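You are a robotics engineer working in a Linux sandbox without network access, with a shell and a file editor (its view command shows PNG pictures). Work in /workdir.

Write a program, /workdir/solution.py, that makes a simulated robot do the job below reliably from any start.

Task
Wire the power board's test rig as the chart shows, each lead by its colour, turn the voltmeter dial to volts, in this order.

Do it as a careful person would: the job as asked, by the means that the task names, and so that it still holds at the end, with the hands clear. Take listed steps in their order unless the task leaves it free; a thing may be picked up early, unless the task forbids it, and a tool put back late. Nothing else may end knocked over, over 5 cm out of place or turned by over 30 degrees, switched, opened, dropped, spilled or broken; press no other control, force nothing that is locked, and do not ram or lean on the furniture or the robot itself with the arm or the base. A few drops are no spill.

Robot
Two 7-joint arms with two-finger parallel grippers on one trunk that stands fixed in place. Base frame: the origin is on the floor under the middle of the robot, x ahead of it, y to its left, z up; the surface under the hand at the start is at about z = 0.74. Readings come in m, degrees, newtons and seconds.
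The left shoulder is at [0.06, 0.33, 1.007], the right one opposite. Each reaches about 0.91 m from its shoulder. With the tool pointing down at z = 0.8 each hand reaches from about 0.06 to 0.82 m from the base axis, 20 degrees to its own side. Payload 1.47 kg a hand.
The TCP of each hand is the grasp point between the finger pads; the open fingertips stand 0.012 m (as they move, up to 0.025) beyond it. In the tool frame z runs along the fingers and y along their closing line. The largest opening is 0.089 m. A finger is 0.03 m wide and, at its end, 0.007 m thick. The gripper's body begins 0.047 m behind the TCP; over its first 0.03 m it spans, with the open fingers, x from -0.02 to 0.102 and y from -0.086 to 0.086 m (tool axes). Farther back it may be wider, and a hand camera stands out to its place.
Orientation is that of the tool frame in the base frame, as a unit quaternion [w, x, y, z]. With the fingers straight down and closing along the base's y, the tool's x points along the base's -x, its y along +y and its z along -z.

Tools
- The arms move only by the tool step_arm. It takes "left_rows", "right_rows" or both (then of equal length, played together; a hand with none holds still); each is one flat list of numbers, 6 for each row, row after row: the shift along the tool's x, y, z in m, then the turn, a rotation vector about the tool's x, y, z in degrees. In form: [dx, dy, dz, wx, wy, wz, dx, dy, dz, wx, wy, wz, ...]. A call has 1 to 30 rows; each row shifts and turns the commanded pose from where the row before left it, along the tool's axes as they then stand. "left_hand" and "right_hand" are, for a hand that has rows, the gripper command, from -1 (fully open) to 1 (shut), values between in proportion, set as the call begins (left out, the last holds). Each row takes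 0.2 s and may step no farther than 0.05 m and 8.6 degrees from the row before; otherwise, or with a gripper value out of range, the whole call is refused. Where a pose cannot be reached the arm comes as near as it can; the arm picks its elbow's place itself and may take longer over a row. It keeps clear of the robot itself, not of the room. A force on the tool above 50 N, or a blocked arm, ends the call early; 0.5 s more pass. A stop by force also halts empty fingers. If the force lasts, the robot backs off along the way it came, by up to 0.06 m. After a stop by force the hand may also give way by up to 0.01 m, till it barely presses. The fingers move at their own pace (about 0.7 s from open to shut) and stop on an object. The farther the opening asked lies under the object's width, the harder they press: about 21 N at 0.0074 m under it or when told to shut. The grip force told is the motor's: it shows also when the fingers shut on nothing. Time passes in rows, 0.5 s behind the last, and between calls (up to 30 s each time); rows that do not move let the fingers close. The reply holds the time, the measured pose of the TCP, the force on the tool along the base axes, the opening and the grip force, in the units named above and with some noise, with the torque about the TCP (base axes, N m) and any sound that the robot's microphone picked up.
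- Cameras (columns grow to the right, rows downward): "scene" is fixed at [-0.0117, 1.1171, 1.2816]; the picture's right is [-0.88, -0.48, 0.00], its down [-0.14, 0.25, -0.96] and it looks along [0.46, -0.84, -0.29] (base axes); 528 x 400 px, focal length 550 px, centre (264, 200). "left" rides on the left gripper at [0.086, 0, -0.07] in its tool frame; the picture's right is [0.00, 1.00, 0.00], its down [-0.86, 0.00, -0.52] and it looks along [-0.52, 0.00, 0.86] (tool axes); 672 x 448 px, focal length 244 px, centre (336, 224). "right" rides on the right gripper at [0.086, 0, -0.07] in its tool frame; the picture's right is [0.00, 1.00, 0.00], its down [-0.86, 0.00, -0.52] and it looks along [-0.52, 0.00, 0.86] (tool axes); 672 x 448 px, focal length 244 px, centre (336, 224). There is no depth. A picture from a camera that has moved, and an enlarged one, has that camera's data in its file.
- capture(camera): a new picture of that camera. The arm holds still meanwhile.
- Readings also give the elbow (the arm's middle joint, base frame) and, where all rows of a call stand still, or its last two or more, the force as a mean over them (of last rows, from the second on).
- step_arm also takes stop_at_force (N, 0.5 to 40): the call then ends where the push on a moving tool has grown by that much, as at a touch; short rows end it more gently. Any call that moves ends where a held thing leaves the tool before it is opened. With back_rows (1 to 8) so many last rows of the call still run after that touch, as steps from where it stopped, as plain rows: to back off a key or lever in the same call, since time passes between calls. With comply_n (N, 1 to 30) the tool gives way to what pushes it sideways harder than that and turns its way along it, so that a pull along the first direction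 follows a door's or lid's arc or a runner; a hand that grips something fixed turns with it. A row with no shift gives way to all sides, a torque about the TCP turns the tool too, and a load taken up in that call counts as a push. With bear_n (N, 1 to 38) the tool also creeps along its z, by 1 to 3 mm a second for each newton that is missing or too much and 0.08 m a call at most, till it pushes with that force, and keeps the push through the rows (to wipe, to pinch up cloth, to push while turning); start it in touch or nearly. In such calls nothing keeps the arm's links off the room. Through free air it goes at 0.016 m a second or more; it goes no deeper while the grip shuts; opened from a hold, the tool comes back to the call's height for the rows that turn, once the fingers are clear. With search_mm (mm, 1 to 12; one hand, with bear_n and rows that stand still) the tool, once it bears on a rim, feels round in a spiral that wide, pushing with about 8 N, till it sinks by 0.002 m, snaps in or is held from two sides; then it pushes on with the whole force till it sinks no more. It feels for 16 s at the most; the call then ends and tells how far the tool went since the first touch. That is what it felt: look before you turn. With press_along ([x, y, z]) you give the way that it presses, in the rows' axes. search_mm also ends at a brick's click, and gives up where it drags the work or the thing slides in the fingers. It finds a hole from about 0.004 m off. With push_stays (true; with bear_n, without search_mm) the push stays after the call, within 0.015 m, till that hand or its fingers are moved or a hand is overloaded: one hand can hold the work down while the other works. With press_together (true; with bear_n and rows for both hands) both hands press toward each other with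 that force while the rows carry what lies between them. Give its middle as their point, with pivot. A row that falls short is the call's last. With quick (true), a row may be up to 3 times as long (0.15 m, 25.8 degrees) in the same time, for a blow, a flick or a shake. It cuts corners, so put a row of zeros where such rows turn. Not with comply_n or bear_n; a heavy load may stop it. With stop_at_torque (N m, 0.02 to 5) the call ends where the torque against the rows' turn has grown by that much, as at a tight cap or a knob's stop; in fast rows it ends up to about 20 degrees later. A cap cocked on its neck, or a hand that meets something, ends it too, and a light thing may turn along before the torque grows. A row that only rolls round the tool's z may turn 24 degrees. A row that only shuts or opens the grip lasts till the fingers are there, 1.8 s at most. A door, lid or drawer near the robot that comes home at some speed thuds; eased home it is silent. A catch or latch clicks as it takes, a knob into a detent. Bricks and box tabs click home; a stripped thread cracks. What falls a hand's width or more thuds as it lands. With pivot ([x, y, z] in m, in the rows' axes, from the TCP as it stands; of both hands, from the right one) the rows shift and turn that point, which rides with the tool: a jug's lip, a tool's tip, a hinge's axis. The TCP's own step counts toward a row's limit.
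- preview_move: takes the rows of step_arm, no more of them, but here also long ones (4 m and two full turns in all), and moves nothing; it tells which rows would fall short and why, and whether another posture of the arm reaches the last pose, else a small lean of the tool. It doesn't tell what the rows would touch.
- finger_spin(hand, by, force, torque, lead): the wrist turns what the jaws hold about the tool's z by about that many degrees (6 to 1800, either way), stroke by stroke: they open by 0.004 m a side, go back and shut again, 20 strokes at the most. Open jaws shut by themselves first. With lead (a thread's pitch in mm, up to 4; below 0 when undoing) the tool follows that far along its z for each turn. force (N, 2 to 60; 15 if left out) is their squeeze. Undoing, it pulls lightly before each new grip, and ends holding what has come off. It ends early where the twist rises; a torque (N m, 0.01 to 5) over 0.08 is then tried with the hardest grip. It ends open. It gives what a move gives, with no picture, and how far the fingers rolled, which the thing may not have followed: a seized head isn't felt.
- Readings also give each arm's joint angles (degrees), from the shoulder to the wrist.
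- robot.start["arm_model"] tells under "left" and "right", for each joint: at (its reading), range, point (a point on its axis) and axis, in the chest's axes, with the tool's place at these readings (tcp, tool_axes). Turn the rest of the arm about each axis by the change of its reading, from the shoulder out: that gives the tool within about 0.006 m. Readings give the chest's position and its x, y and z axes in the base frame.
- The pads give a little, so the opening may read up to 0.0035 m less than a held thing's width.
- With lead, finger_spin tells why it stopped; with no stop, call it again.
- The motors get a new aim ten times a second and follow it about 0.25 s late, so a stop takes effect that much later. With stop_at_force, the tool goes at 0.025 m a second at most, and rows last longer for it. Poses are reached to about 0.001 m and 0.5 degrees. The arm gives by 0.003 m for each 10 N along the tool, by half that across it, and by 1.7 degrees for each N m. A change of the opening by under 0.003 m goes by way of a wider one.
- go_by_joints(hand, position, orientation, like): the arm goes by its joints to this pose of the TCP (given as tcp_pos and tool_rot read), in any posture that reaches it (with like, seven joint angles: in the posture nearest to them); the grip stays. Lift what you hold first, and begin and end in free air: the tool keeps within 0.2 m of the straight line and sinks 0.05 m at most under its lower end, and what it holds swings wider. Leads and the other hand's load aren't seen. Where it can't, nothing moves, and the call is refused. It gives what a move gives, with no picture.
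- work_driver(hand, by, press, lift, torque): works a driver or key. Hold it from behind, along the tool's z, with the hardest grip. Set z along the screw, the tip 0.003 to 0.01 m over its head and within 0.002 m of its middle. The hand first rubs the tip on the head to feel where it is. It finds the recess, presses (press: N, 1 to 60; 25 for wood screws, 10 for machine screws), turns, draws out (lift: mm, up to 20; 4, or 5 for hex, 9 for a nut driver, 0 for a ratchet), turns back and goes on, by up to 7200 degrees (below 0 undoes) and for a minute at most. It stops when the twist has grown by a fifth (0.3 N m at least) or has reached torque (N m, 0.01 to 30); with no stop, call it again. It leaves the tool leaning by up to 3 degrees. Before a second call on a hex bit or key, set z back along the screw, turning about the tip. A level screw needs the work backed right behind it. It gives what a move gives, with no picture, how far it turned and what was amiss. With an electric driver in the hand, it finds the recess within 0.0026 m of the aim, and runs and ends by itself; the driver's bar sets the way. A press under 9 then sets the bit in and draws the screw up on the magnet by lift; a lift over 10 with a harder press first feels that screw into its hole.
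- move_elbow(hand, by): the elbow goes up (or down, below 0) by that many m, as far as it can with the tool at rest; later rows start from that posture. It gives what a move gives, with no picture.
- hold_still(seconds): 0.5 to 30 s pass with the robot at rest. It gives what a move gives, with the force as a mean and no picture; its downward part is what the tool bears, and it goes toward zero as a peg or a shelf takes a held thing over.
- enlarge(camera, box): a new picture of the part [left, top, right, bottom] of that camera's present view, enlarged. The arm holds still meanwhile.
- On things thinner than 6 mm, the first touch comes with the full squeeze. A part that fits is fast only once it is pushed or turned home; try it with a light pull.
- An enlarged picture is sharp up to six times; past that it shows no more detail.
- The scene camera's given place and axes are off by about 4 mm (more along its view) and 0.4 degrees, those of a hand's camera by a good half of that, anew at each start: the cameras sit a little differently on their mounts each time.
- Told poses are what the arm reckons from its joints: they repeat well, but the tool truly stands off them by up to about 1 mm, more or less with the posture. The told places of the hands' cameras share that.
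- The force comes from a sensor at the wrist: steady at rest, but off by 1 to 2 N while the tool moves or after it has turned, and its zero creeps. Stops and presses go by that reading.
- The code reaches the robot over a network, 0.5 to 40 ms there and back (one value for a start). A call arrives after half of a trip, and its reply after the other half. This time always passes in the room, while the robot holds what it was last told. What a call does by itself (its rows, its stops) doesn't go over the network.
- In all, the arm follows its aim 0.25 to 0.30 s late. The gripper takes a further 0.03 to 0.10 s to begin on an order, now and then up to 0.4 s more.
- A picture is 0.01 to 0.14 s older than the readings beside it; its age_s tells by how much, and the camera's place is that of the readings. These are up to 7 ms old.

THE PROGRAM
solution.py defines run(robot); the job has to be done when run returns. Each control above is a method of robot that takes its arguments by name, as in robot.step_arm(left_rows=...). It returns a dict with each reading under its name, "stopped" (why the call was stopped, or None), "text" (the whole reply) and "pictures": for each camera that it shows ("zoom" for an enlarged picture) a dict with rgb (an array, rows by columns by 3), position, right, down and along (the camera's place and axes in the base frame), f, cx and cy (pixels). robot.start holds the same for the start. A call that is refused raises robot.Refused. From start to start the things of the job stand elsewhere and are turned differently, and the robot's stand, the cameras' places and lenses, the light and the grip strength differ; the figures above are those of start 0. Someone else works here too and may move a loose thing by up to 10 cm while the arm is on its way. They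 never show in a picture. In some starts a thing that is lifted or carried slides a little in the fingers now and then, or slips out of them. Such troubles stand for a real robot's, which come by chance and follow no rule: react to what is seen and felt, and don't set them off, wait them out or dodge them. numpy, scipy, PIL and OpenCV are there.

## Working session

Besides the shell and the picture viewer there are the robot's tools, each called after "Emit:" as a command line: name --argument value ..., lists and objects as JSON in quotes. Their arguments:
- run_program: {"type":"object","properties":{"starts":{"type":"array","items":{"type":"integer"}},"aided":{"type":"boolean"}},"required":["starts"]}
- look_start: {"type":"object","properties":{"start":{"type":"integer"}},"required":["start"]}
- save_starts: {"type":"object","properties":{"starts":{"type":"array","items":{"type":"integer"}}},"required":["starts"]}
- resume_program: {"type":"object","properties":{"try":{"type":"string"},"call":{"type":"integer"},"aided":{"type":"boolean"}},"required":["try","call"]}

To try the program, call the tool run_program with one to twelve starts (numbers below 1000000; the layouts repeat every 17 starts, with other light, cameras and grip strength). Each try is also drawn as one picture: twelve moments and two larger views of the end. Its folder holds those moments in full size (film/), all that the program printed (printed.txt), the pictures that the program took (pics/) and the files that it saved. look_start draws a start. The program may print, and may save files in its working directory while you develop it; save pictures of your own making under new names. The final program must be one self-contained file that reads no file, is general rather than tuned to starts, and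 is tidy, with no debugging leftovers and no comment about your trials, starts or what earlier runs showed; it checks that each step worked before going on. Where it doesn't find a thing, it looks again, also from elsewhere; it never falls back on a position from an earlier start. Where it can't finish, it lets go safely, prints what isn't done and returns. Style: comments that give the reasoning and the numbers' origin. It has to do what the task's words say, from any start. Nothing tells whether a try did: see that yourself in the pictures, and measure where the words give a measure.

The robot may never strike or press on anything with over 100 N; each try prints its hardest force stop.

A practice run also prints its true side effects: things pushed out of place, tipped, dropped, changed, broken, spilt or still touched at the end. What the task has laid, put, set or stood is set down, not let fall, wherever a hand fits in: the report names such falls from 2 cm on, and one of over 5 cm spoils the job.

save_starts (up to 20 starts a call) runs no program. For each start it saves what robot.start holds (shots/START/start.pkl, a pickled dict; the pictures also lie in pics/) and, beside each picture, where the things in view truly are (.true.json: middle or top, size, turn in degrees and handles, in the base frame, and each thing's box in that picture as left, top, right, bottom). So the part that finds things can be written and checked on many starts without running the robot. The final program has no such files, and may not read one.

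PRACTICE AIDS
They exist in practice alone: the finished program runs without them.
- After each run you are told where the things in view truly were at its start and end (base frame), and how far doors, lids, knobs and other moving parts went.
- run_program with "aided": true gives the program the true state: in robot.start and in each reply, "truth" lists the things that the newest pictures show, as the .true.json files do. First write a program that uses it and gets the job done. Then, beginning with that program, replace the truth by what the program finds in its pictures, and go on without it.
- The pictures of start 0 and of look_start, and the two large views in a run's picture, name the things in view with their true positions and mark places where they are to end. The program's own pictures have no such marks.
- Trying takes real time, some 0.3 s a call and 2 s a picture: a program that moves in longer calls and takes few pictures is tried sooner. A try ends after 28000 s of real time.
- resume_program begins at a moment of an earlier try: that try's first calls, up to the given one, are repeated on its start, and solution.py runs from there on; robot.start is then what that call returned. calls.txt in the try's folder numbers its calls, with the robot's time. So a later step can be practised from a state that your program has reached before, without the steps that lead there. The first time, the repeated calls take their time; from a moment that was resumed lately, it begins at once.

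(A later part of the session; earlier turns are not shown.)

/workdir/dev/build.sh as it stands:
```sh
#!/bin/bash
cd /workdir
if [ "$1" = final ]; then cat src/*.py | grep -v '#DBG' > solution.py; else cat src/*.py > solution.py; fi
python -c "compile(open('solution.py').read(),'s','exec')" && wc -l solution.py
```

```bash
cd /workdir && sh dev/build.sh final && grep -n "note(\|keep(\|trace(\|pickle\|open(\|DBG\|traceback\|foreseen\|truth" solution.py; python -m pyflakes solution.py 2>&1 | head; awk 'length>120' solution.py | wc -l; grep -n "print(" solution.py; cat src/50_leads.py
```

```text
1703 solution.py
793:    """The chance that a margin, known to about this spread, is in truth used up."""
python3.13: No module named pyflakes
0
1701:            print(f"Not done: {', '.join(name for name, _ in steps[number:])} ({trouble}).")
1703:    print("All five leads are wired as the chart shows, and the dial is at VOLTS.")


# ---------------------------------------------------------------- the leads on the table
# A lead is a chain of nodes from pin tip to pin tip: 15 mm of pin, 30 of body (12 mm thick) and
# 10 of sleeve at each end, and 0.42 m of 4 mm cable between.

LINK, NODES, PIN = 0.01, 54, 0.015
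BODY, CABLE = 3, 6      # the nodes at the body's middle and where the bare cable begins
PLUG_RADII = [0.002, 0.004, 0.006, 0.006, 0.006, 0.004]
RADII = np.array(PLUG_RADII + [0.002] * (NODES - 2 * CABLE) + PLUG_RADII[::-1])
STRIDE = 0.005          # of tracing
BARE, UNSEEN = -1, -2   # labels of the map beside the indices of COLOURS
MAP_CORNER, MAP_PIXEL, MAP_SIZE = np.array([0.0, 0.65]), 0.001, (1300, 480)
MAP_PLACES = MAP_CORNER - np.moveaxis(np.indices(MAP_SIZE[::-1]), 0, -1) * MAP_PIXEL


def map_pixels(points):
    """(row, column) of table points."""
    return (MAP_CORNER - points) / MAP_PIXEL


def sample(image, points, order=1):
    return ndimage.map_coordinates(image, np.moveaxis(map_pixels(points), -1, 0), order=order, mode="nearest")


def resampled(line, count):
    run = np.r_[0, np.cumsum(np.linalg.norm(np.diff(line, axis=0), axis=1))]
    return np.column_stack([np.interp(np.linspace(0, run[-1], count), run, axis) for axis in line.T])


def at_nodes(values, nodes):
    """Values along a chain (last but one axis), also between its nodes."""
    whole = np.clip(np.floor(nodes).astype(int), 0, NODES - 2)
    part = np.asarray(nodes - whole)[..., None]
    return values[..., whole, :] * (1 - part) + values[..., whole + 1, :] * part


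def meets(points, others, within=0.007):
    """Which of these points lie on the others; along two lines that cross, they are never 7 mm apart."""
    return cKDTree(others[:, :2]).query(points, distance_upper_bound=within)[0] < within


class TableMap:
    """The table from above: its edges, and for each view which lead shows at each pixel."""

    def __init__(self, views, height):
        self.height, self.level = height, height + 0.004      # between a cable's middle and a plug's
        self.near, self.right, self.left = self.find_edges(views)
        self.views, self.greys, self.layers = [], [], []
        for view in views:
            self.add(view)

    def flatten(self, view):
        return view.flatten(np.r_[MAP_CORNER, self.level], -Y * MAP_PIXEL, -X * MAP_PIXEL, MAP_SIZE)

    def beyond_edges(self, points):
        """How far points are beyond the near, the right and the left edge."""
        return np.stack([self.near - points[..., 0], self.right - points[..., 1], points[..., 1] - self.left], -1)

    def inside(self, points, margin):
        return (self.beyond_edges(points).max(-1) < -margin) & (points[..., 0] < -0.003)

    def find_edges(self, views):
        """The table ends where its colour, taken from before the sockets, gives out."""
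        middle = np.abs(MAP_PLACES - [-0.14, 0.0]) < [0.11, 0.3]
        alike, seen = np.zeros((2, *MAP_SIZE[::-1]), bool)
        for flat, covered in map(self.flatten, views):
            ratio = (flat + 1) / np.median(flat[covered & middle.all(-1)], 0)
            light = ratio.mean(2)
            alike |= covered & (np.ptp(ratio, axis=2) < 0.3 * light) & (light > 0.6) & (light < 1.6)
            seen |= covered

        def last(axis, start, step):
            within = seen & middle[..., axis]
            share = (alike & within).sum(axis) / (within.sum(axis) + 1e-9)
            off = np.convolve(share[start::step] < 0.75, np.ones(15), "valid") == 15    # wider than any plug
            return start + step * (off.argmax() if off.any() else len(off))

        row, column = np.round(map_pixels(np.array([-0.2, 0.0]))).astype(int)
        right, left = (MAP_CORNER[1] - last(0, column + 300 * step, step) * MAP_PIXEL for step in (1, -1))
        return MAP_CORNER[0] - last(1, row, 1) * MAP_PIXEL, right, left

    def add(self, view, round_about=None):
        """Of a close view only 0.055 m round its aim is taken: farther out the hand's own fingers show."""
        flat, seen = self.flatten(view)
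        seen &= self.inside(MAP_PLACES, 0.002)
        if round_about is not None:
            seen &= np.linalg.norm(MAP_PLACES - round_about, axis=2) < 0.055
        if not seen.any():
            return
        grey = np.median(flat[seen], 0)
        light = np.where(seen, (flat / grey).mean(2), 1.0)
        # The table's own shading: a median over 60 mm passes over cables and plugs.
        shade = cv2.medianBlur(np.clip(light[::2, ::2] * 128, 1, 255).astype(np.uint8), 31) / np.float32(128)
        ratio = flat / (grey * cv2.resize(shade, MAP_SIZE)[..., None])
        labels = colour_of(ratio, 0.6).astype(np.int8)      # black has 0.4 of the table's brightness
        # A black plug's 6 mm top facet may shine as bright as the table; its flanks stay dark.
        disc = cv2.getStructuringElement(cv2.MORPH_ELLIPSE, (9, 9))
        dark = cv2.morphologyEx(ratio.max(2), cv2.MORPH_OPEN, disc) < 0.55
        labels[dark & (labels == BARE)] = COLOURS.index("black")
        cross = cv2.getStructuringElement(cv2.MORPH_CROSS, (3, 3))
        for index in range(len(COLOURS)):
            # Specks, scratches and the shadow along a cable are thinner than a cable.
            mine = (labels == index).astype(np.uint8)
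            labels[mine > cv2.morphologyEx(mine, cv2.MORPH_OPEN, cross)] = BARE
        labels[~ndimage.binary_erosion(seen)] = UNSEEN
        self.views.append(view)
        self.greys.append(grey)
        self.layers.append(labels)

    def shows_plug(self, colour, socket):
        """Whether a plug of this colour stands out from the socket."""
        view, grey = min(zip(self.views, self.greys), key=lambda each: abs(each[0].position[1] - socket[1]))
        pixels = view.project(socket + corners(np.arange(-0.03, -0.011, 0.003), (-0.003, 0, 0.003), [0.003]))
        seen = cv2.remap(view.rgb, pixels[None].astype(np.float32), None, cv2.INTER_LINEAR)
        return np.mean(colour_of(seen / grey, 0.75) == COLOURS.index(colour)) > 0.4


class Sheet:
    """What shows of one lead, each pixel from the view that is nearest to it.

    A raised cable shows at different places in different views and would vanish in their seam, so within
    0.13 m of the lead's wired sockets, where it is raised, the view nearest to the socket goes first."""

    def __init__(self, table, colour, wired):
        self.table, stands_for = table, MAP_PLACES.copy()
        if len(wired):
            apart = np.linalg.norm(MAP_PLACES[..., None, :] - wired[:, :2] + [0.04, 0], axis=3)
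            stands_for[..., 1] = np.where(apart.min(2) < 0.13, wired[apart.argmin(2), 1], MAP_PLACES[..., 1])
        self.eyes = np.array([view.position for view in table.views])
        # Height counts threefold, which puts a close view before all others.
        self.source = np.argmin([np.linalg.norm(stands_for - eye[:2], axis=2) + 3 * eye[2] + 9 * (labels == UNSEEN)
                                 for eye, labels in zip(self.eyes, table.layers)], 0)
        labels = np.choose(self.source, table.layers)
        self.own = labels == COLOURS.index(colour)
        # 1 on this lead, 0 on the bare table, a half where it may be hidden.
        self.evidence = cv2.GaussianBlur(np.where(self.own, 1, 0.5 * (labels != BARE)).astype(np.float32), (0, 0), 0.9)

    def at_height(self, points, heights):
        """Where things that show at these places of the map are, if they are so high over the table."""
        eyes = self.eyes[sample(self.source, points, 0)]
        share = (self.table.height + heights - self.table.level) / (eyes[:, 2] - self.table.level)
        return points + share[:, None] * (eyes[:, :2] - points)


def plug_pattern():
    """Points round a plug's body (along, across) with weights: above 0 for its colour, below for none."""
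    parts = [(np.arange(-14, 15, 2), (-5, -2.5, 0, 2.5, 5), 1.0), (np.arange(-12, 13, 3), (-8.5, 8.5), -0.45),
             ((19, 21), (-5, -3.5, 3.5, 5), -0.2), ((34, 37, 40), (-1.5, 0, 1.5), -0.15),
             ((-20, -23, -26), (-6, 6), -0.15), (np.arange(-35, -16, 3), (-1, 0, 1), 0.4)]
    points = [list(itertools.product(along, across)) for along, across, _ in parts]
    weights = np.concatenate([np.full(len(p), part[2] / len(p)) for p, part in zip(points, parts)])
    return np.vstack(points) / 1000, weights, len(points[0])


def find_plugs(sheet, wired):
    """The loose plugs beside those in the sockets wired, as (middle of the body, yaw of the pin, whether sure)."""
    own, evidence, (pattern, weights, in_body) = sheet.own.astype(np.float32), sheet.evidence.copy(), plug_pattern()
    raised = sheet.at_height(MAP_PLACES[sheet.own], SOCKET_HEIGHT)
    for socket in wired:
        own[sheet.own] *= (np.abs(raised - socket[:2]) > [0.04, 0.009]).any(1)

    def spots(poses):
        along = heading(poses[:, 2])[:, None]
        return poses[:, None, :2] + pattern[:, :1] * along + pattern[:, 1:] * along[..., ::-1] * [-1, 1]

    def best_of(poses):
        return poses[(sample(evidence, spots(poses)) @ weights).argmax()]

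    plugs = []
    while len(plugs) + len(wired) < 2 and own.any():
        thickness = cv2.GaussianBlur(own, (0, 0), 4.0)[::2, ::2]      # 0.85 on a plug, 0.4 on a cable
        thick = MAP_PLACES[::2, ::2][thickness >= min(0.5, thickness.max())][:1500]
        pose = best_of(np.array([(*point, yaw) for point in thick for yaw in range(-180, 180, 10)]))
        for shift, angle in ((0.001, 3.0), (0.0003, 1.0)):
            pose = best_of(pose + np.array(list(itertools.product(range(-3, 4), repeat=3))) * [shift, shift, angle])
        body = spots(pose[None])[0, :in_body]
        sure = sample(evidence, body).mean() > 0.72 and sample(own, body).mean() > 0.5
        # Its flanks show at the height of its axis; its front, seen from behind, at that of its top.
        axis, top = sheet.at_height(np.tile(pose[:2], (2, 1)), np.array([0.006, 0.012]))
        if sure or len(plugs) + len(wired) == 0:      # a doubtful one at least gives a place to trace the cable from
            plugs.append((axis + min(0.0, (top - axis) @ heading(pose[2])) * heading(pose[2]), wrap(pose[2]), sure))
        if not sure:
            break
        # What this plug explains is no evidence for the next, and no evidence against one that touches it.
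        taken = (np.abs(local(MAP_PLACES, pose[:2], pose[2])) < [0.019, 0.0065]).all(-1)
        own[taken], evidence[taken] = 0.0, 0.2
    return plugs


def follow_cable(gain, start, yaw, steps):
    """A beam search along a cable, stride by stride; yields the paths, their last yaws and their scores."""
    bends = np.array([-26, -16, -8, -3, 0, 3, 8, 16, 26])
    paths, yaws, scores = np.array([[start]]), np.array([yaw]), np.zeros(1)
    for step in range(steps):
        parent = np.repeat(np.arange(len(paths)), len(bends))
        yaws = (yaws[:, None] + bends).ravel()
        tips = paths[parent, -1] + STRIDE * heading(yaws)
        scores = (scores[:, None] - (bends / 60) ** 2).ravel() + sample(gain, tips)
        order = np.argsort(-scores)
        cells = np.round(np.column_stack([tips / 0.004, wrap(yaws) / 25])).astype(int) @ [10 ** 6, 10 ** 3, 1]
        best = order[np.sort(np.unique(cells[order], return_index=True)[1])[:300]]
        paths = np.concatenate([paths[parent[best]], tips[best, None]], 1)
        yaws, scores = yaws[best], scores[best]
        if step > 8:    # running along its own track explains nothing new
            scores -= 0.35 * (np.abs(paths[:, :-7] - paths[:, -1:]).max(2).min(1) < 0.003)
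        yield paths, yaws, scores


def trace_cable(evidence, starts):
    """The likeliest way of a cable from the (place, yaw) of one or both of its ends."""
    gain = np.minimum(cv2.GaussianBlur(evidence, (0, 0), 1.2), 0.85) - 0.55
    if len(starts) == 1:
        paths, _, scores = max(follow_cable(gain, *starts[0], 92), key=lambda beam: beam[2].max())
        return paths[scores.argmax()]
    # From both ends to a meeting near the middle, which also bridges a loop that hangs over the edge.
    best, best_score = None, -np.inf
    halves = (list(follow_cable(gain, *start, 46))[35:] for start in starts)
    for (a, yaws_a, scores_a), (b, yaws_b, scores_b) in zip(*halves):
        gap = np.linalg.norm(a[:, None, -1] - b[None, :, -1], axis=2)
        scores = scores_a[:, None] + scores_b - 150 * gap - (wrap(yaws_a[:, None] - yaws_b - 180) / 90) ** 2
        i, j = np.unravel_index(scores.argmax(), scores.shape)
        if scores[i, j] > best_score:
            best, best_score = np.vstack([a[i, :-1], b[j, -2::-1]]), scores[i, j]
    return best


def hanging(nodes):
    """Height over the table of the nodes that follow a plug in its socket: the cable is down after 0.11 m."""
    return 0.002 + 0.04 * (1 + np.cos(np.pi * np.clip((nodes - CABLE + 0.5) * LINK / 0.11, 0, 1))) / 2


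@dataclass
class Lead:
    colour: str
    chain: np.ndarray
    homes: tuple     # for each end the socket that it is in, or None
    found: tuple     # for each end whether its plug was made out
    shows: np.ndarray    # for each node the least evidence along its 10 mm

    def flipped(self):
        return Lead(self.colour, self.chain[::-1], self.homes[::-1], self.found[::-1], self.shows[::-1])

    def under(self, other):
        """The nodes where this lead's colour breaks off at the other one; pins and wired plugs don't count."""
        broken = (self.shows < 0.7) & (self.heights() < 0.035)      # a clear cable has 0.8, a crossed one 0.5
        return np.flatnonzero((broken & meets(self.chain, other.chain, 0.013))[2:-2]) + 2

    def heights(self):
        nodes = np.arange(NODES)
        raised = [hanging(n) for n, home in zip((nodes, nodes[::-1]), self.homes) if home is not None]
        return np.max([RADII, *raised], 0)


def run_on(cable, table):
    """A cable that was traced from one end, run on to its whole length: straight on, or out over the edge."""
    beyond = table.beyond_edges(cable[-1])
    outward = np.array([[-1, 0], [0, -1], [0, 1]])[beyond.argmax()]
    way = outward if beyond.max() > -0.025 else unit(cable[-1] - cable[-6])
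    steps = round((NODES - 1 - CABLE - BODY) * LINK / STRIDE)
    return np.vstack([cable, cable[-1] + STRIDE * np.arange(1, steps)[:, None] * way])[:steps + 1]


def find_lead(table, colour, homes, sockets):
    """The lead of this colour, of which the sockets in homes already hold plugs; or None."""
    wired = sockets[list(homes)]
    sheet = Sheet(table, colour, wired)
    own = MAP_PLACES[sheet.own]
    if len(own) < 200:      # 50 mm of cable
        return None
    ends = [(socket[:2] - [0.015, 0], 0.0, True) for socket in wired] + find_plugs(sheet, wired)
    homes = (*homes, None, None)[:2]
    shown = []      # where each end's cable shows in the map: a raised one seems nearer to the boxes
    for (middle, yaw, _), home in zip(ends, homes):
        sleeve = middle - 0.028 * heading(yaw)
        if home is not None:
            sleeve = own[np.linalg.norm(sheet.at_height(own, SOCKET_HEIGHT) - sleeve, axis=1).argmin()]
        shown.append((sleeve, yaw + 180))
    cable = trace_cable(sheet.evidence, shown)
    if len(cable) < 8:
        return None
    if len(ends) < 2:
        cable = run_on(cable, table)
        ends.append((cable[-1], yaw_of(cable[-1] - cable[-6]), False))
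        cable = cable[:-6]
    plugs = [middle + LINK * (BODY - np.arange(CABLE))[:, None] * heading(yaw) for middle, yaw, _ in ends]
    chain = np.vstack([plugs[0], resampled(cable, NODES - 2 * CABLE), plugs[1][::-1]])
    shows = sample(sheet.evidence, at_nodes(chain, np.arange(NODES)[:, None] + np.linspace(-0.5, 0.5, 11))).min(1)
    lead = Lead(colour, chain, homes, tuple(sure for *_, sure in ends), shows)
    chain[CABLE:-CABLE] = sheet.at_height(chain[CABLE:-CABLE], lead.heights()[CABLE:-CABLE])
    return lead
```

Emit:
run_program --starts '[48,49,50,51,52,53,54,55,56,57,58,59]'

```text
start 48: the program ran to its end; ended at 848 s after 368 calls; force stops 0; side effects: none; picture: runs/020_start48/film.png
truly, at the start (base frame, m): red test lead middle [0.424, 0.117, 0.743]; red test plug middle [0.554, 0.119, 0.746], turned 78.0 degrees; red test plug middle [0.543, 0.064, 0.746], turned 78.0 degrees; yellow test lead middle [0.367, 0.229, 0.742]; yellow test plug middle [0.493, 0.263, 0.746], turned 93.0 degrees; yellow test plug middle [0.496, 0.207, 0.746], turned 93.0 degrees; blue test lead middle [0.461, -0.167, 0.743]; blue test plug middle [0.588, -0.137, 0.746], turned 91.0 degrees; blue test plug middle [0.589, -0.193, 0.746], turned 91.0 degrees; green test lead middle [0.39, -0.065, 0.743]; green test plug middle [0.516, -0.029, 0.746], turned 94.0 degrees; green test plug middle [0.519, -0.085, 0.746], turned 94.0 degrees; black test lead middle [0.465, -0.411, 0.743]; black test plug middle [0.569, -0.332, 0.746], turned 115.0 degrees; black test plug middle [0.592, -0.383, 0.746], turned 115.0 degrees; voltmeter dial middle [0.685, -0.285, 0.848], turned to 0.0 degrees (shut 0.0, open 120.0)
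truly, at the end (base frame, m): red test lead middle [0.528, 0.306, 0.762]; red test plug middle [0.633, 0.241, 0.782], turned 90.0 degrees; red test plug middle [0.633, 0.376, 0.782], turned 90.0 degrees; yellow test lead middle [0.525, 0.206, 0.765]; yellow test plug middle [0.633, 0.324, 0.782], turned 90.0 degrees; yellow test plug middle [0.633, 0.067, 0.782], turned 90.0 degrees; blue test lead middle [0.532, 0.116, 0.766]; blue test plug middle [0.633, 0.195, 0.782], turned -88.0 degrees; blue test plug middle [0.633, 0.021, 0.782], turned 90.0 degrees; green test lead middle [0.511, -0.138, 0.759]; green test plug middle [0.633, -0.071, 0.782], turned 90.0 degrees; green test plug middle [0.633, -0.208, 0.782], turned 90.0 degrees; black test lead middle [0.543, -0.15, 0.771]; black test plug middle [0.633, -0.117, 0.782], turned 90.0 degrees; black test plug middle [0.633, -0.26, 0.782], turned 90.0 degrees; voltmeter dial middle [0.685, -0.285, 0.848], turned to 60.0 degrees (shut 0.0, open 120.0)
truly, parts that move: voltmeter dial turns from 0 (shut) to 120 (open) degrees: 0 at the start, 0 to 60 on the way, 60 at the end
All five leads are wired as the chart shows, and the dial is at VOLTS.

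start 49: the program ran to its end; ended at 832 s after 364 calls; force stops 0; side effects: none; picture: runs/020_start49/film.png
truly, at the start (base frame, m): red test lead middle [0.418, 0.03, 0.743]; red test plug middle [0.547, 0.046, 0.746], turned 85.0 degrees; red test plug middle [0.542, -0.01, 0.746], turned 85.0 degrees; yellow test lead middle [0.359, 0.124, 0.743]; yellow test plug middle [0.479, 0.176, 0.746], turned 101.0 degrees; yellow test plug middle [0.49, 0.121, 0.746], turned 101.0 degrees; blue test lead middle [0.342, -0.249, 0.743]; blue test plug middle [0.473, -0.251, 0.746], turned 77.0 degrees; blue test plug middle [0.46, -0.305, 0.746], turned 77.0 degrees; green test lead middle [0.333, -0.168, 0.743]; green test plug middle [0.458, -0.131, 0.746], turned 94.0 degrees; green test plug middle [0.462, -0.187, 0.746], turned 94.0 degrees; black test lead middle [0.346, -0.423, 0.743]; black test plug middle [0.462, -0.365, 0.746], turned 105.0 degrees; black test plug middle [0.476, -0.419, 0.746], turned 105.0 degrees; voltmeter dial middle [0.635, -0.385, 0.848], turned to 0.0 degrees (shut 0.0, open 120.0)
truly, at the end (base frame, m): red test lead middle [0.477, 0.202, 0.761]; red test plug middle [0.583, 0.141, 0.782], turned 90.0 degrees; red test plug middle [0.583, 0.276, 0.782], turned 90.0 degrees; yellow test lead middle [0.477, 0.106, 0.759]; yellow test plug middle [0.583, 0.224, 0.782], turned 90.0 degrees; yellow test plug middle [0.583, -0.033, 0.782], turned 90.0 degrees; blue test lead middle [0.502, 0.033, 0.771]; blue test plug middle [0.583, 0.095, 0.782], turned -88.0 degrees; blue test plug middle [0.583, -0.079, 0.782], turned 90.0 degrees; green test lead middle [0.46, -0.237, 0.76]; green test plug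 middle [0.583, -0.171, 0.782], turned 90.0 degrees; green test plug middle [0.583, -0.308, 0.782], turned 90.0 degrees; black test lead middle [0.475, -0.29, 0.762]; black test plug middle [0.583, -0.36, 0.782], turned 90.0 degrees; black test plug middle [0.583, -0.217, 0.782], turned 90.0 degrees; voltmeter dial middle [0.635, -0.385, 0.848], turned to 60.1 degrees (shut 0.0, open 120.0)
truly, parts that move: voltmeter dial turns from 0 (shut) to 120 (open) degrees: 0 at the start, 0 to 60.1 on the way, 60.1 at the end
All five leads are wired as the chart shows, and the dial is at VOLTS.

start 50: the program ran to its end; ended at 948 s after 435 calls; force stops 0; side effects: none; picture: runs/020_start50/film.png
truly, at the start (base frame, m): red test lead middle [0.396, 0.168, 0.743]; red test plug middle [0.526, 0.162, 0.746], turned 75.0 degrees; red test plug middle [0.511, 0.107, 0.746], turned 75.0 degrees; yellow test lead middle [0.488, 0.319, 0.743]; yellow test plug middle [0.615, 0.349, 0.746], turned 91.0 degrees; yellow test plug middle [0.616, 0.293, 0.746], turned 91.0 degrees; blue test lead middle [0.507, -0.181, 0.743]; blue test plug middle [0.588, -0.079, 0.746], turned 127.0 degrees; blue test plug middle [0.624, -0.121, 0.746], turned 130.0 degrees; green test lead middle [0.461, 0.1, 0.743]; green test plug middle [0.591, 0.095, 0.746], turned 75.0 degrees; green test plug middle [0.577, 0.042, 0.746], turned 74.0 degrees; black test lead middle [0.454, -0.209, 0.745]; black test plug middle [0.585, -0.225, 0.746], turned 70.0 degrees; black test plug middle [0.564, -0.278, 0.746], turned 75.0 degrees; voltmeter dial middle [0.685, -0.285, 0.848], turned to 0.0 degrees (shut 0.0, open 120.0)
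truly, at the end (base frame, m): red test lead middle [0.526, 0.312, 0.761]; red test plug middle [0.633, 0.241, 0.782], turned 90.0 degrees; red test plug middle [0.633, 0.376, 0.782], turned 90.0 degrees; yellow test lead middle [0.526, 0.196, 0.76]; yellow test plug middle [0.633, 0.324, 0.782], turned 90.0 degrees; yellow test plug middle [0.633, 0.067, 0.782], turned 90.0 degrees; blue test lead middle [0.541, 0.057, 0.762]; blue test plug middle [0.633, 0.195, 0.782], turned 90.0 degrees; blue test plug middle [0.633, 0.021, 0.782], turned 90.0 degrees; green test lead middle [0.539, -0.091, 0.763]; green test plug middle [0.633, -0.071, 0.782], turned 90.0 degrees; green test plug middle [0.633, -0.208, 0.782], turned 90.0 degrees; black test lead middle [0.559, -0.128, 0.766]; black test plug middle [0.633, -0.26, 0.782], turned 90.0 degrees; black test plug middle [0.633, -0.117, 0.782], turned 90.0 degrees; voltmeter dial middle [0.685, -0.285, 0.848], turned to 60.6 degrees (shut 0.0, open 120.0)
truly, parts that move: voltmeter dial turns from 0 (shut) to 120 (open) degrees: 0 at the start, 0 to 60.7 on the way, 60.6 at the end
All five leads are wired as the chart shows, and the dial is at VOLTS.

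start 51: the program ran to its end; ended at 895 s after 410 calls; force stops 0; side effects: none; picture: runs/020_start51/film.png
truly, at the start (base frame, m): red test lead middle [0.414, 0.193, 0.743]; red test plug middle [0.544, 0.2, 0.746], turned 81.0 degrees; red test plug middle [0.535, 0.145, 0.746], turned 81.0 degrees; yellow test lead middle [0.39, 0.316, 0.743]; yellow test plug middle [0.52, 0.319, 0.746], turned 79.0 degrees; yellow test plug middle [0.51, 0.264, 0.746], turned 79.0 degrees; blue test lead middle [0.37, -0.143, 0.743]; blue test plug middle [0.499, -0.117, 0.746], turned 93.0 degrees; blue test plug middle [0.496, -0.173, 0.746], turned 90.0 degrees; green test lead middle [0.331, -0.107, 0.744]; green test plug middle [0.432, -0.024, 0.746], turned 123.0 degrees; green test plug middle [0.434, -0.038, 0.746], turned 128.0 degrees; black test lead middle [0.404, -0.258, 0.743]; black test plug middle [0.527, -0.302, 0.746], turned 58.0 degrees; black test plug middle [0.498, -0.35, 0.746], turned 58.0 degrees; voltmeter dial middle [0.635, -0.285, 0.848], turned to 0.0 degrees (shut 0.0, open 120.0)
truly, at the end (base frame, m): red test lead middle [0.481, 0.319, 0.768]; red test plug middle [0.583, 0.376, 0.782], turned 90.0 degrees; red test plug middle [0.583, 0.241, 0.782], turned 90.0 degrees; yellow test lead middle [0.482, 0.216, 0.76]; yellow test plug middle [0.583, 0.324, 0.782], turned 90.0 degrees; yellow test plug middle [0.583, 0.067, 0.782], turned 90.0 degrees; blue test lead middle [0.491, 0.106, 0.764]; blue test plug middle [0.583, 0.195, 0.782], turned 90.0 degrees; blue test plug middle [0.583, 0.021, 0.782], turned 90.0 degrees; green test lead middle [0.476, -0.146, 0.763]; green test plug middle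 [0.583, -0.208, 0.782], turned 90.0 degrees; green test plug middle [0.583, -0.071, 0.782], turned 90.0 degrees; black test lead middle [0.475, -0.19, 0.76]; black test plug middle [0.583, -0.26, 0.782], turned 90.0 degrees; black test plug middle [0.583, -0.117, 0.782], turned 90.0 degrees; voltmeter dial middle [0.635, -0.285, 0.848], turned to 60.0 degrees (shut 0.0, open 120.0)
truly, parts that move: voltmeter dial turns from 0 (shut) to 120 (open) degrees: 0 at the start, 0 to 60 on the way, 60 at the end
All five leads are wired as the chart shows, and the dial is at VOLTS.

start 52: the program ran to its end; ended at 1021 s after 435 calls; force stops 0; side effects: none; picture: runs/020_start52/film.png
truly, at the start (base frame, m): red test lead middle [0.419, 0.19, 0.743]; red test plug middle [0.548, 0.209, 0.746], turned 86.0 degrees; red test plug middle [0.544, 0.153, 0.746], turned 86.0 degrees; yellow test lead middle [0.327, 0.258, 0.741]; yellow test plug middle [0.447, 0.309, 0.746], turned 101.0 degrees; yellow test plug middle [0.458, 0.254, 0.746], turned 101.0 degrees; blue test lead middle [0.405, -0.123, 0.745]; blue test plug middle [0.534, -0.135, 0.746], turned 72.0 degrees; blue test plug middle [0.517, -0.197, 0.746], turned 69.0 degrees; green test lead middle [0.396, 0.03, 0.743]; green test plug middle [0.517, -0.017, 0.746], turned 56.0 degrees; green test plug middle [0.486, -0.064, 0.746], turned 56.0 degrees; black test lead middle [0.481, -0.172, 0.744]; black test plug middle [0.596, -0.23, 0.746], turned 53.0 degrees; black test plug middle [0.563, -0.276, 0.746], turned 54.0 degrees; voltmeter dial middle [0.685, -0.285, 0.848], turned to 0.0 degrees (shut 0.0, open 120.0)
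truly, at the end (base frame, m): red test lead middle [0.525, 0.302, 0.758]; red test plug middle [0.633, 0.241, 0.782], turned 90.0 degrees; red test plug middle [0.633, 0.376, 0.782], turned 90.0 degrees; yellow test lead middle [0.543, 0.194, 0.763]; yellow test plug middle [0.633, 0.067, 0.782], turned 90.0 degrees; yellow test plug middle [0.633, 0.324, 0.782], turned 90.0 degrees; blue test lead middle [0.525, 0.111, 0.768]; blue test plug middle [0.633, 0.021, 0.782], turned 90.0 degrees; blue test plug middle [0.633, 0.195, 0.782], turned 90.0 degrees; green test lead middle [0.51, -0.141, 0.76]; green test plug middle [0.633, -0.071, 0.782], turned 90.0 degrees; green test plug middle [0.633, -0.208, 0.782], turned 90.0 degrees; black test lead middle [0.535, -0.205, 0.766]; black test plug middle [0.633, -0.117, 0.782], turned -90.0 degrees; black test plug middle [0.633, -0.26, 0.782], turned -90.0 degrees; voltmeter dial middle [0.685, -0.285, 0.848], turned to 59.7 degrees (shut 0.0, open 120.0)
truly, parts that move: voltmeter dial turns from 0 (shut) to 120 (open) degrees: 0 at the start, 0 to 59.7 on the way, 59.7 at the end
All five leads are wired as the chart shows, and the dial is at VOLTS.

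start 53: the program ran to its end; ended at 919 s after 409 calls; force stops 0; side effects: none; picture: runs/020_start53/film.png
truly, at the start (base frame, m): red test lead middle [0.33, 0.173, 0.743]; red test plug middle [0.463, 0.183, 0.746], turned 83.0 degrees; red test plug middle [0.448, 0.131, 0.746], turned 85.0 degrees; yellow test lead middle [0.295, 0.355, 0.743]; yellow test plug middle [0.424, 0.333, 0.746], turned 68.0 degrees; yellow test plug middle [0.403, 0.281, 0.746], turned 68.0 degrees; blue test lead middle [0.399, -0.089, 0.743]; blue test plug middle [0.522, -0.135, 0.746], turned 57.0 degrees; blue test plug middle [0.492, -0.182, 0.746], turned 57.0 degrees; green test lead middle [0.385, 0.077, 0.744]; green test plug middle [0.505, 0.026, 0.746], turned 54.0 degrees; green test plug middle [0.473, -0.02, 0.746], turned 54.0 degrees; black test lead middle [0.277, -0.212, 0.743]; black test plug middle [0.39, -0.149, 0.746], turned 107.0 degrees; black test plug middle [0.407, -0.202, 0.746], turned 107.0 degrees; voltmeter dial middle [0.585, -0.285, 0.848], turned to 0.0 degrees (shut 0.0, open 120.0)
truly, at the end (base frame, m): red test lead middle [0.43, 0.29, 0.762]; red test plug middle [0.533, 0.241, 0.782], turned 90.0 degrees; red test plug middle [0.533, 0.376, 0.782], turned 90.0 degrees; yellow test lead middle [0.424, 0.199, 0.765]; yellow test plug middle [0.533, 0.324, 0.782], turned 90.0 degrees; yellow test plug middle [0.533, 0.067, 0.782], turned 90.0 degrees; blue test lead middle [0.423, 0.1, 0.767]; blue test plug middle [0.533, 0.021, 0.782], turned -90.0 degrees; blue test plug middle [0.533, 0.195, 0.782], turned 90.0 degrees; green test lead middle [0.425, -0.141, 0.762]; green test plug middle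 [0.533, -0.208, 0.782], turned 90.0 degrees; green test plug middle [0.533, -0.071, 0.782], turned 90.0 degrees; black test lead middle [0.411, -0.191, 0.76]; black test plug middle [0.533, -0.117, 0.782], turned 90.0 degrees; black test plug middle [0.533, -0.26, 0.782], turned 90.0 degrees; voltmeter dial middle [0.585, -0.285, 0.848], turned to 59.2 degrees (shut 0.0, open 120.0)
truly, parts that move: voltmeter dial turns from 0 (shut) to 120 (open) degrees: 0 at the start, 0 to 59.2 on the way, 59.2 at the end
All five leads are wired as the chart shows, and the dial is at VOLTS.

start 54: the program ran to its end; ended at 920 s after 403 calls; force stops 0; side effects: none; picture: runs/020_start54/film.png
truly, at the start (base frame, m): red test lead middle [0.451, 0.237, 0.743]; red test plug middle [0.582, 0.233, 0.746], turned 82.0 degrees; red test plug middle [0.567, 0.181, 0.746], turned 78.0 degrees; yellow test lead middle [0.441, 0.298, 0.744]; yellow test plug middle [0.565, 0.362, 0.746], turned 116.0 degrees; yellow test plug middle [0.56, 0.299, 0.746], turned 109.0 degrees; blue test lead middle [0.443, -0.05, 0.744]; blue test plug middle [0.57, -0.018, 0.746], turned 93.0 degrees; blue test plug middle [0.572, -0.074, 0.746], turned 87.0 degrees; green test lead middle [0.526, -0.083, 0.744]; green test plug middle [0.638, -0.018, 0.746], turned 108.0 degrees; green test plug middle [0.657, -0.071, 0.746], turned 110.0 degrees; black test lead middle [0.445, -0.116, 0.743]; black test plug middle [0.567, -0.167, 0.746], turned 57.0 degrees; black test plug middle [0.532, -0.21, 0.746], turned 57.0 degrees; voltmeter dial middle [0.735, -0.235, 0.848], turned to 0.0 degrees (shut 0.0, open 120.0)
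truly, at the end (base frame, m): red test lead middle [0.591, 0.394, 0.764]; red test plug middle [0.683, 0.426, 0.782], turned 90.0 degrees; red test plug middle [0.683, 0.291, 0.782], turned 90.0 degrees; yellow test lead middle [0.595, 0.278, 0.76]; yellow test plug middle [0.683, 0.374, 0.782], turned 90.0 degrees; yellow test plug middle [0.683, 0.117, 0.782], turned 90.0 degrees; blue test lead middle [0.61, 0.205, 0.771]; blue test plug middle [0.683, 0.245, 0.782], turned 90.0 degrees; blue test plug middle [0.683, 0.071, 0.782], turned 90.0 degrees; green test lead middle [0.571, -0.091, 0.763]; green test plug middle [0.683, -0.158, 0.782], turned 90.0 degrees; green test plug middle [0.683, -0.021, 0.782], turned 91.0 degrees; black test lead middle [0.578, -0.13, 0.764]; black test plug middle [0.683, -0.21, 0.782], turned 90.0 degrees; black test plug middle [0.683, -0.067, 0.782], turned 90.0 degrees; voltmeter dial middle [0.735, -0.235, 0.848], turned to 59.8 degrees (shut 0.0, open 120.0)
truly, parts that move: voltmeter dial turns from 0 (shut) to 120 (open) degrees: 0 at the start, 0 to 59.8 on the way, 59.8 at the end
All five leads are wired as the chart shows, and the dial is at VOLTS.

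start 55: the program ran to its end; ended at 3011 s after 1381 calls; force stops 0; side effects: none; picture: runs/020_start55/film.png
truly, at the start (base frame, m): red test lead middle [0.337, 0.085, 0.743]; red test plug middle [0.457, 0.139, 0.746], turned 102.0 degrees; red test plug middle [0.467, 0.083, 0.746], turned 99.0 degrees; yellow test lead middle [0.315, 0.359, 0.743]; yellow test plug middle [0.445, 0.346, 0.746], turned 72.0 degrees; yellow test plug middle [0.428, 0.292, 0.746], turned 72.0 degrees; blue test lead middle [0.336, -0.231, 0.743]; blue test plug middle [0.429, -0.139, 0.746], turned 122.0 degrees; blue test plug middle [0.459, -0.187, 0.746], turned 120.0 degrees; green test lead middle [0.34, 0.005, 0.743]; green test plug middle [0.471, -0.002, 0.746], turned 78.0 degrees; green test plug middle [0.455, -0.056, 0.746], turned 76.0 degrees; black test lead middle [0.368, -0.241, 0.745]; black test plug middle [0.488, -0.294, 0.746], turned 54.0 degrees; black test plug middle [0.454, -0.339, 0.746], turned 53.0 degrees; voltmeter dial middle [0.585, -0.285, 0.848], turned to 0.0 degrees (shut 0.0, open 120.0)
truly, at the end (base frame, m): red test lead middle [0.478, 0.224, 0.777]; red test plug middle [0.53, 0.375, 0.782], turned 93.0 degrees; red test plug middle [0.531, 0.241, 0.782], turned 92.0 degrees; yellow test lead middle [0.425, 0.199, 0.759]; yellow test plug middle [0.533, 0.324, 0.782], turned 90.0 degrees; yellow test plug middle [0.533, 0.067, 0.782], turned 90.0 degrees; blue test lead middle [0.465, 0.052, 0.771]; blue test plug middle [0.533, 0.195, 0.782], turned 91.0 degrees; green test lead middle [0.443, 0.031, 0.761]; green test plug middle [0.533, -0.07, 0.782], turned 88.0 degrees; green test plug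 middle [0.309, -0.05, 0.746], turned 135.0 degrees; black test lead middle [0.479, -0.123, 0.762]; black test plug middle [0.533, -0.26, 0.782], turned 89.0 degrees; black test plug middle [0.533, -0.117, 0.782], turned 90.0 degrees; voltmeter dial middle [0.585, -0.285, 0.848], turned to 0.0 degrees (shut 0.0, open 120.0)
truly, parts that move: voltmeter dial turns from 0 (shut) to 120 (open) degrees: 0 at the start, 0 to 0 on the way, 0 at the end
Not done: wiring the leads, turning the dial to volts, checking the wiring (not wired: green).

start 56: the program ran to its end; ended at 923 s after 411 calls; force stops 0; side effects: none; picture: runs/020_start56/film.png
truly, at the start (base frame, m): red test lead middle [0.519, 0.141, 0.743]; red test plug middle [0.644, 0.178, 0.746], turned 94.0 degrees; red test plug middle [0.648, 0.122, 0.746], turned 94.0 degrees; yellow test lead middle [0.408, 0.246, 0.742]; yellow test plug middle [0.53, 0.292, 0.746], turned 99.0 degrees; yellow test plug middle [0.538, 0.237, 0.746], turned 99.0 degrees; blue test lead middle [0.511, -0.184, 0.743]; blue test plug middle [0.64, -0.162, 0.746], turned 88.0 degrees; blue test plug middle [0.637, -0.217, 0.746], turned 88.0 degrees; green test lead middle [0.474, -0.041, 0.743]; green test plug middle [0.58, 0.035, 0.746], turned 114.0 degrees; green test plug middle [0.602, -0.016, 0.746], turned 114.0 degrees; black test lead middle [0.474, -0.35, 0.743]; black test plug middle [0.591, -0.292, 0.746], turned 104.0 degrees; black test plug middle [0.605, -0.346, 0.746], turned 104.0 degrees; voltmeter dial middle [0.735, -0.285, 0.848], turned to 0.0 degrees (shut 0.0, open 120.0)
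truly, at the end (base frame, m): red test lead middle [0.577, 0.301, 0.761]; red test plug middle [0.683, 0.241, 0.782], turned 90.0 degrees; red test plug middle [0.683, 0.376, 0.782], turned 90.0 degrees; yellow test lead middle [0.576, 0.206, 0.76]; yellow test plug middle [0.683, 0.324, 0.782], turned 90.0 degrees; yellow test plug middle [0.683, 0.067, 0.782], turned 90.0 degrees; blue test lead middle [0.619, 0.149, 0.773]; blue test plug middle [0.683, 0.021, 0.782], turned 90.0 degrees; blue test plug middle [0.683, 0.195, 0.782], turned 90.0 degrees; green test lead middle [0.582, -0.166, 0.769]; green test plug middle [0.683, -0.071, 0.782], turned 90.0 degrees; green test plug middle [0.683, -0.208, 0.782], turned 90.0 degrees; black test lead middle [0.579, -0.191, 0.764]; black test plug middle [0.683, -0.26, 0.782], turned 90.0 degrees; black test plug middle [0.683, -0.117, 0.782], turned 90.0 degrees; voltmeter dial middle [0.735, -0.285, 0.848], turned to 60.3 degrees (shut 0.0, open 120.0)
truly, parts that move: voltmeter dial turns from 0 (shut) to 120 (open) degrees: 0 at the start, 0 to 60.3 on the way, 60.3 at the end
All five leads are wired as the chart shows, and the dial is at VOLTS.

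start 57: the program ran to its end; ended at 894 s after 395 calls; force stops 0; side effects: none; picture: runs/020_start57/film.png
truly, at the start (base frame, m): red test lead middle [0.491, -0.084, 0.743]; red test plug middle [0.574, 0.016, 0.746], turned 124.0 degrees; red test plug middle [0.608, -0.029, 0.746], turned 125.0 degrees; yellow test lead middle [0.448, 0.09, 0.743]; yellow test plug middle [0.567, 0.145, 0.746], turned 103.0 degrees; yellow test plug middle [0.579, 0.09, 0.746], turned 103.0 degrees; blue test lead middle [0.541, -0.212, 0.743]; blue test plug middle [0.668, -0.172, 0.746], turned 89.0 degrees; blue test plug middle [0.667, -0.228, 0.746], turned 89.0 degrees; green test lead middle [0.406, -0.118, 0.743]; green test plug middle [0.536, -0.122, 0.746], turned 80.0 degrees; green test plug middle [0.523, -0.173, 0.746], turned 78.0 degrees; black test lead middle [0.502, -0.426, 0.743]; black test plug middle [0.597, -0.337, 0.746], turned 121.0 degrees; black test plug middle [0.626, -0.386, 0.746], turned 121.0 degrees; voltmeter dial middle [0.735, -0.385, 0.848], turned to 0.0 degrees (shut 0.0, open 120.0)
truly, at the end (base frame, m): red test lead middle [0.577, 0.201, 0.762]; red test plug middle [0.683, 0.141, 0.782], turned 90.0 degrees; red test plug middle [0.683, 0.276, 0.782], turned 90.0 degrees; yellow test lead middle [0.576, 0.106, 0.761]; yellow test plug middle [0.683, 0.224, 0.782], turned 90.0 degrees; yellow test plug middle [0.683, -0.033, 0.782], turned 90.0 degrees; blue test lead middle [0.587, 0.016, 0.763]; blue test plug middle [0.683, -0.079, 0.782], turned 90.0 degrees; blue test plug middle [0.683, 0.095, 0.782], turned 90.0 degrees; green test lead middle [0.574, -0.238, 0.762]; green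 test plug middle [0.683, -0.308, 0.782], turned 90.0 degrees; green test plug middle [0.683, -0.171, 0.782], turned 90.0 degrees; black test lead middle [0.561, -0.288, 0.76]; black test plug middle [0.683, -0.217, 0.782], turned 90.0 degrees; black test plug middle [0.683, -0.36, 0.782], turned 90.0 degrees; voltmeter dial middle [0.735, -0.385, 0.848], turned to 59.5 degrees (shut 0.0, open 120.0)
truly, parts that move: voltmeter dial turns from 0 (shut) to 120 (open) degrees: 0 at the start, 0 to 59.5 on the way, 59.5 at the end
All five leads are wired as the chart shows, and the dial is at VOLTS.

start 58: the program ran to its end; ended at 951 s after 429 calls; force stops 0; side effects: none; picture: runs/020_start58/film.png
truly, at the start (base frame, m): red test lead middle [0.327, 0.087, 0.742]; red test plug middle [0.457, 0.102, 0.746], turned 84.0 degrees; red test plug middle [0.451, 0.047, 0.746], turned 84.0 degrees; yellow test lead middle [0.404, 0.24, 0.743]; yellow test plug middle [0.528, 0.282, 0.746], turned 96.0 degrees; yellow test plug middle [0.534, 0.226, 0.746], turned 96.0 degrees; blue test lead middle [0.423, -0.186, 0.743]; blue test plug middle [0.538, -0.123, 0.746], turned 106.0 degrees; blue test plug middle [0.553, -0.177, 0.746], turned 106.0 degrees; green test lead middle [0.438, -0.044, 0.743]; green test plug middle [0.558, 0.007, 0.746], turned 101.0 degrees; green test plug middle [0.569, -0.048, 0.746], turned 101.0 degrees; black test lead middle [0.444, -0.36, 0.743]; black test plug middle [0.574, -0.37, 0.746], turned 73.0 degrees; black test plug middle [0.558, -0.424, 0.746], turned 73.0 degrees; voltmeter dial middle [0.685, -0.335, 0.848], turned to 0.0 degrees (shut 0.0, open 120.0)
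truly, at the end (base frame, m): red test lead middle [0.51, 0.256, 0.762]; red test plug middle [0.633, 0.326, 0.782], turned 90.0 degrees; red test plug middle [0.633, 0.191, 0.782], turned 90.0 degrees; yellow test lead middle [0.53, 0.15, 0.765]; yellow test plug middle [0.633, 0.017, 0.782], turned 90.0 degrees; yellow test plug middle [0.633, 0.274, 0.782], turned -91.0 degrees; blue test lead middle [0.518, 0.051, 0.768]; blue test plug middle [0.633, -0.029, 0.782], turned -90.0 degrees; blue test plug middle [0.633, 0.145, 0.782], turned 90.0 degrees; green test lead middle [0.51, -0.192, 0.761]; green test plug middle [0.633, -0.121, 0.782], turned 90.0 degrees; green test plug middle [0.633, -0.258, 0.782], turned 90.0 degrees; black test lead middle [0.525, -0.239, 0.761]; black test plug middle [0.633, -0.31, 0.782], turned 90.0 degrees; black test plug middle [0.633, -0.167, 0.782], turned 90.0 degrees; voltmeter dial middle [0.685, -0.335, 0.848], turned to 60.2 degrees (shut 0.0, open 120.0)
truly, parts that move: voltmeter dial turns from 0 (shut) to 120 (open) degrees: 0 at the start, 0 to 60.2 on the way, 60.2 at the end
All five leads are wired as the chart shows, and the dial is at VOLTS.

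start 59: the program ran to its end; ended at 1198 s after 527 calls; force stops 0; side effects: none; picture: runs/020_start59/film.png
truly, at the start (base frame, m): red test lead middle [0.321, 0.085, 0.743]; red test plug middle [0.449, 0.061, 0.746], turned 67.0 degrees; red test plug middle [0.427, 0.009, 0.746], turned 67.0 degrees; yellow test lead middle [0.285, 0.187, 0.742]; yellow test plug middle [0.412, 0.219, 0.746], turned 92.0 degrees; yellow test plug middle [0.414, 0.163, 0.746], turned 92.0 degrees; blue test lead middle [0.398, -0.315, 0.743]; blue test plug middle [0.51, -0.254, 0.746], turned 103.0 degrees; blue test plug middle [0.531, -0.305, 0.746], turned 105.0 degrees; green test lead middle [0.405, -0.058, 0.743]; green test plug middle [0.532, -0.087, 0.746], turned 65.0 degrees; green test plug middle [0.508, -0.138, 0.746], turned 65.0 degrees; black test lead middle [0.414, -0.355, 0.745]; black test plug middle [0.542, -0.383, 0.746], turned 71.0 degrees; black test plug middle [0.518, -0.431, 0.746], turned 70.0 degrees; voltmeter dial middle [0.635, -0.385, 0.848], turned to 0.0 degrees (shut 0.0, open 120.0)
truly, at the end (base frame, m): red test lead middle [0.475, 0.209, 0.761]; red test plug middle [0.583, 0.141, 0.782], turned 90.0 degrees; red test plug middle [0.583, 0.276, 0.782], turned 90.0 degrees; yellow test lead middle [0.475, 0.095, 0.761]; yellow test plug middle [0.583, 0.224, 0.782], turned 90.0 degrees; yellow test plug middle [0.583, -0.033, 0.782], turned 90.0 degrees; blue test lead middle [0.48, 0.005, 0.763]; blue test plug middle [0.583, -0.079, 0.782], turned 90.0 degrees; blue test plug middle [0.583, 0.095, 0.782], turned 90.0 degrees; green test lead middle [0.474, -0.232, 0.761]; green test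 plug middle [0.583, -0.308, 0.782], turned 90.0 degrees; green test plug middle [0.583, -0.171, 0.782], turned 90.0 degrees; black test lead middle [0.476, -0.287, 0.76]; black test plug middle [0.583, -0.36, 0.782], turned 90.0 degrees; black test plug middle [0.583, -0.217, 0.782], turned 90.0 degrees; voltmeter dial middle [0.635, -0.385, 0.848], turned to 59.9 degrees (shut 0.0, open 120.0)
truly, parts that move: voltmeter dial turns from 0 (shut) to 120 (open) degrees: 0 at the start, 0 to 59.9 on the way, 59.9 at the end
All five leads are wired as the chart shows, and the dial is at VOLTS.
```

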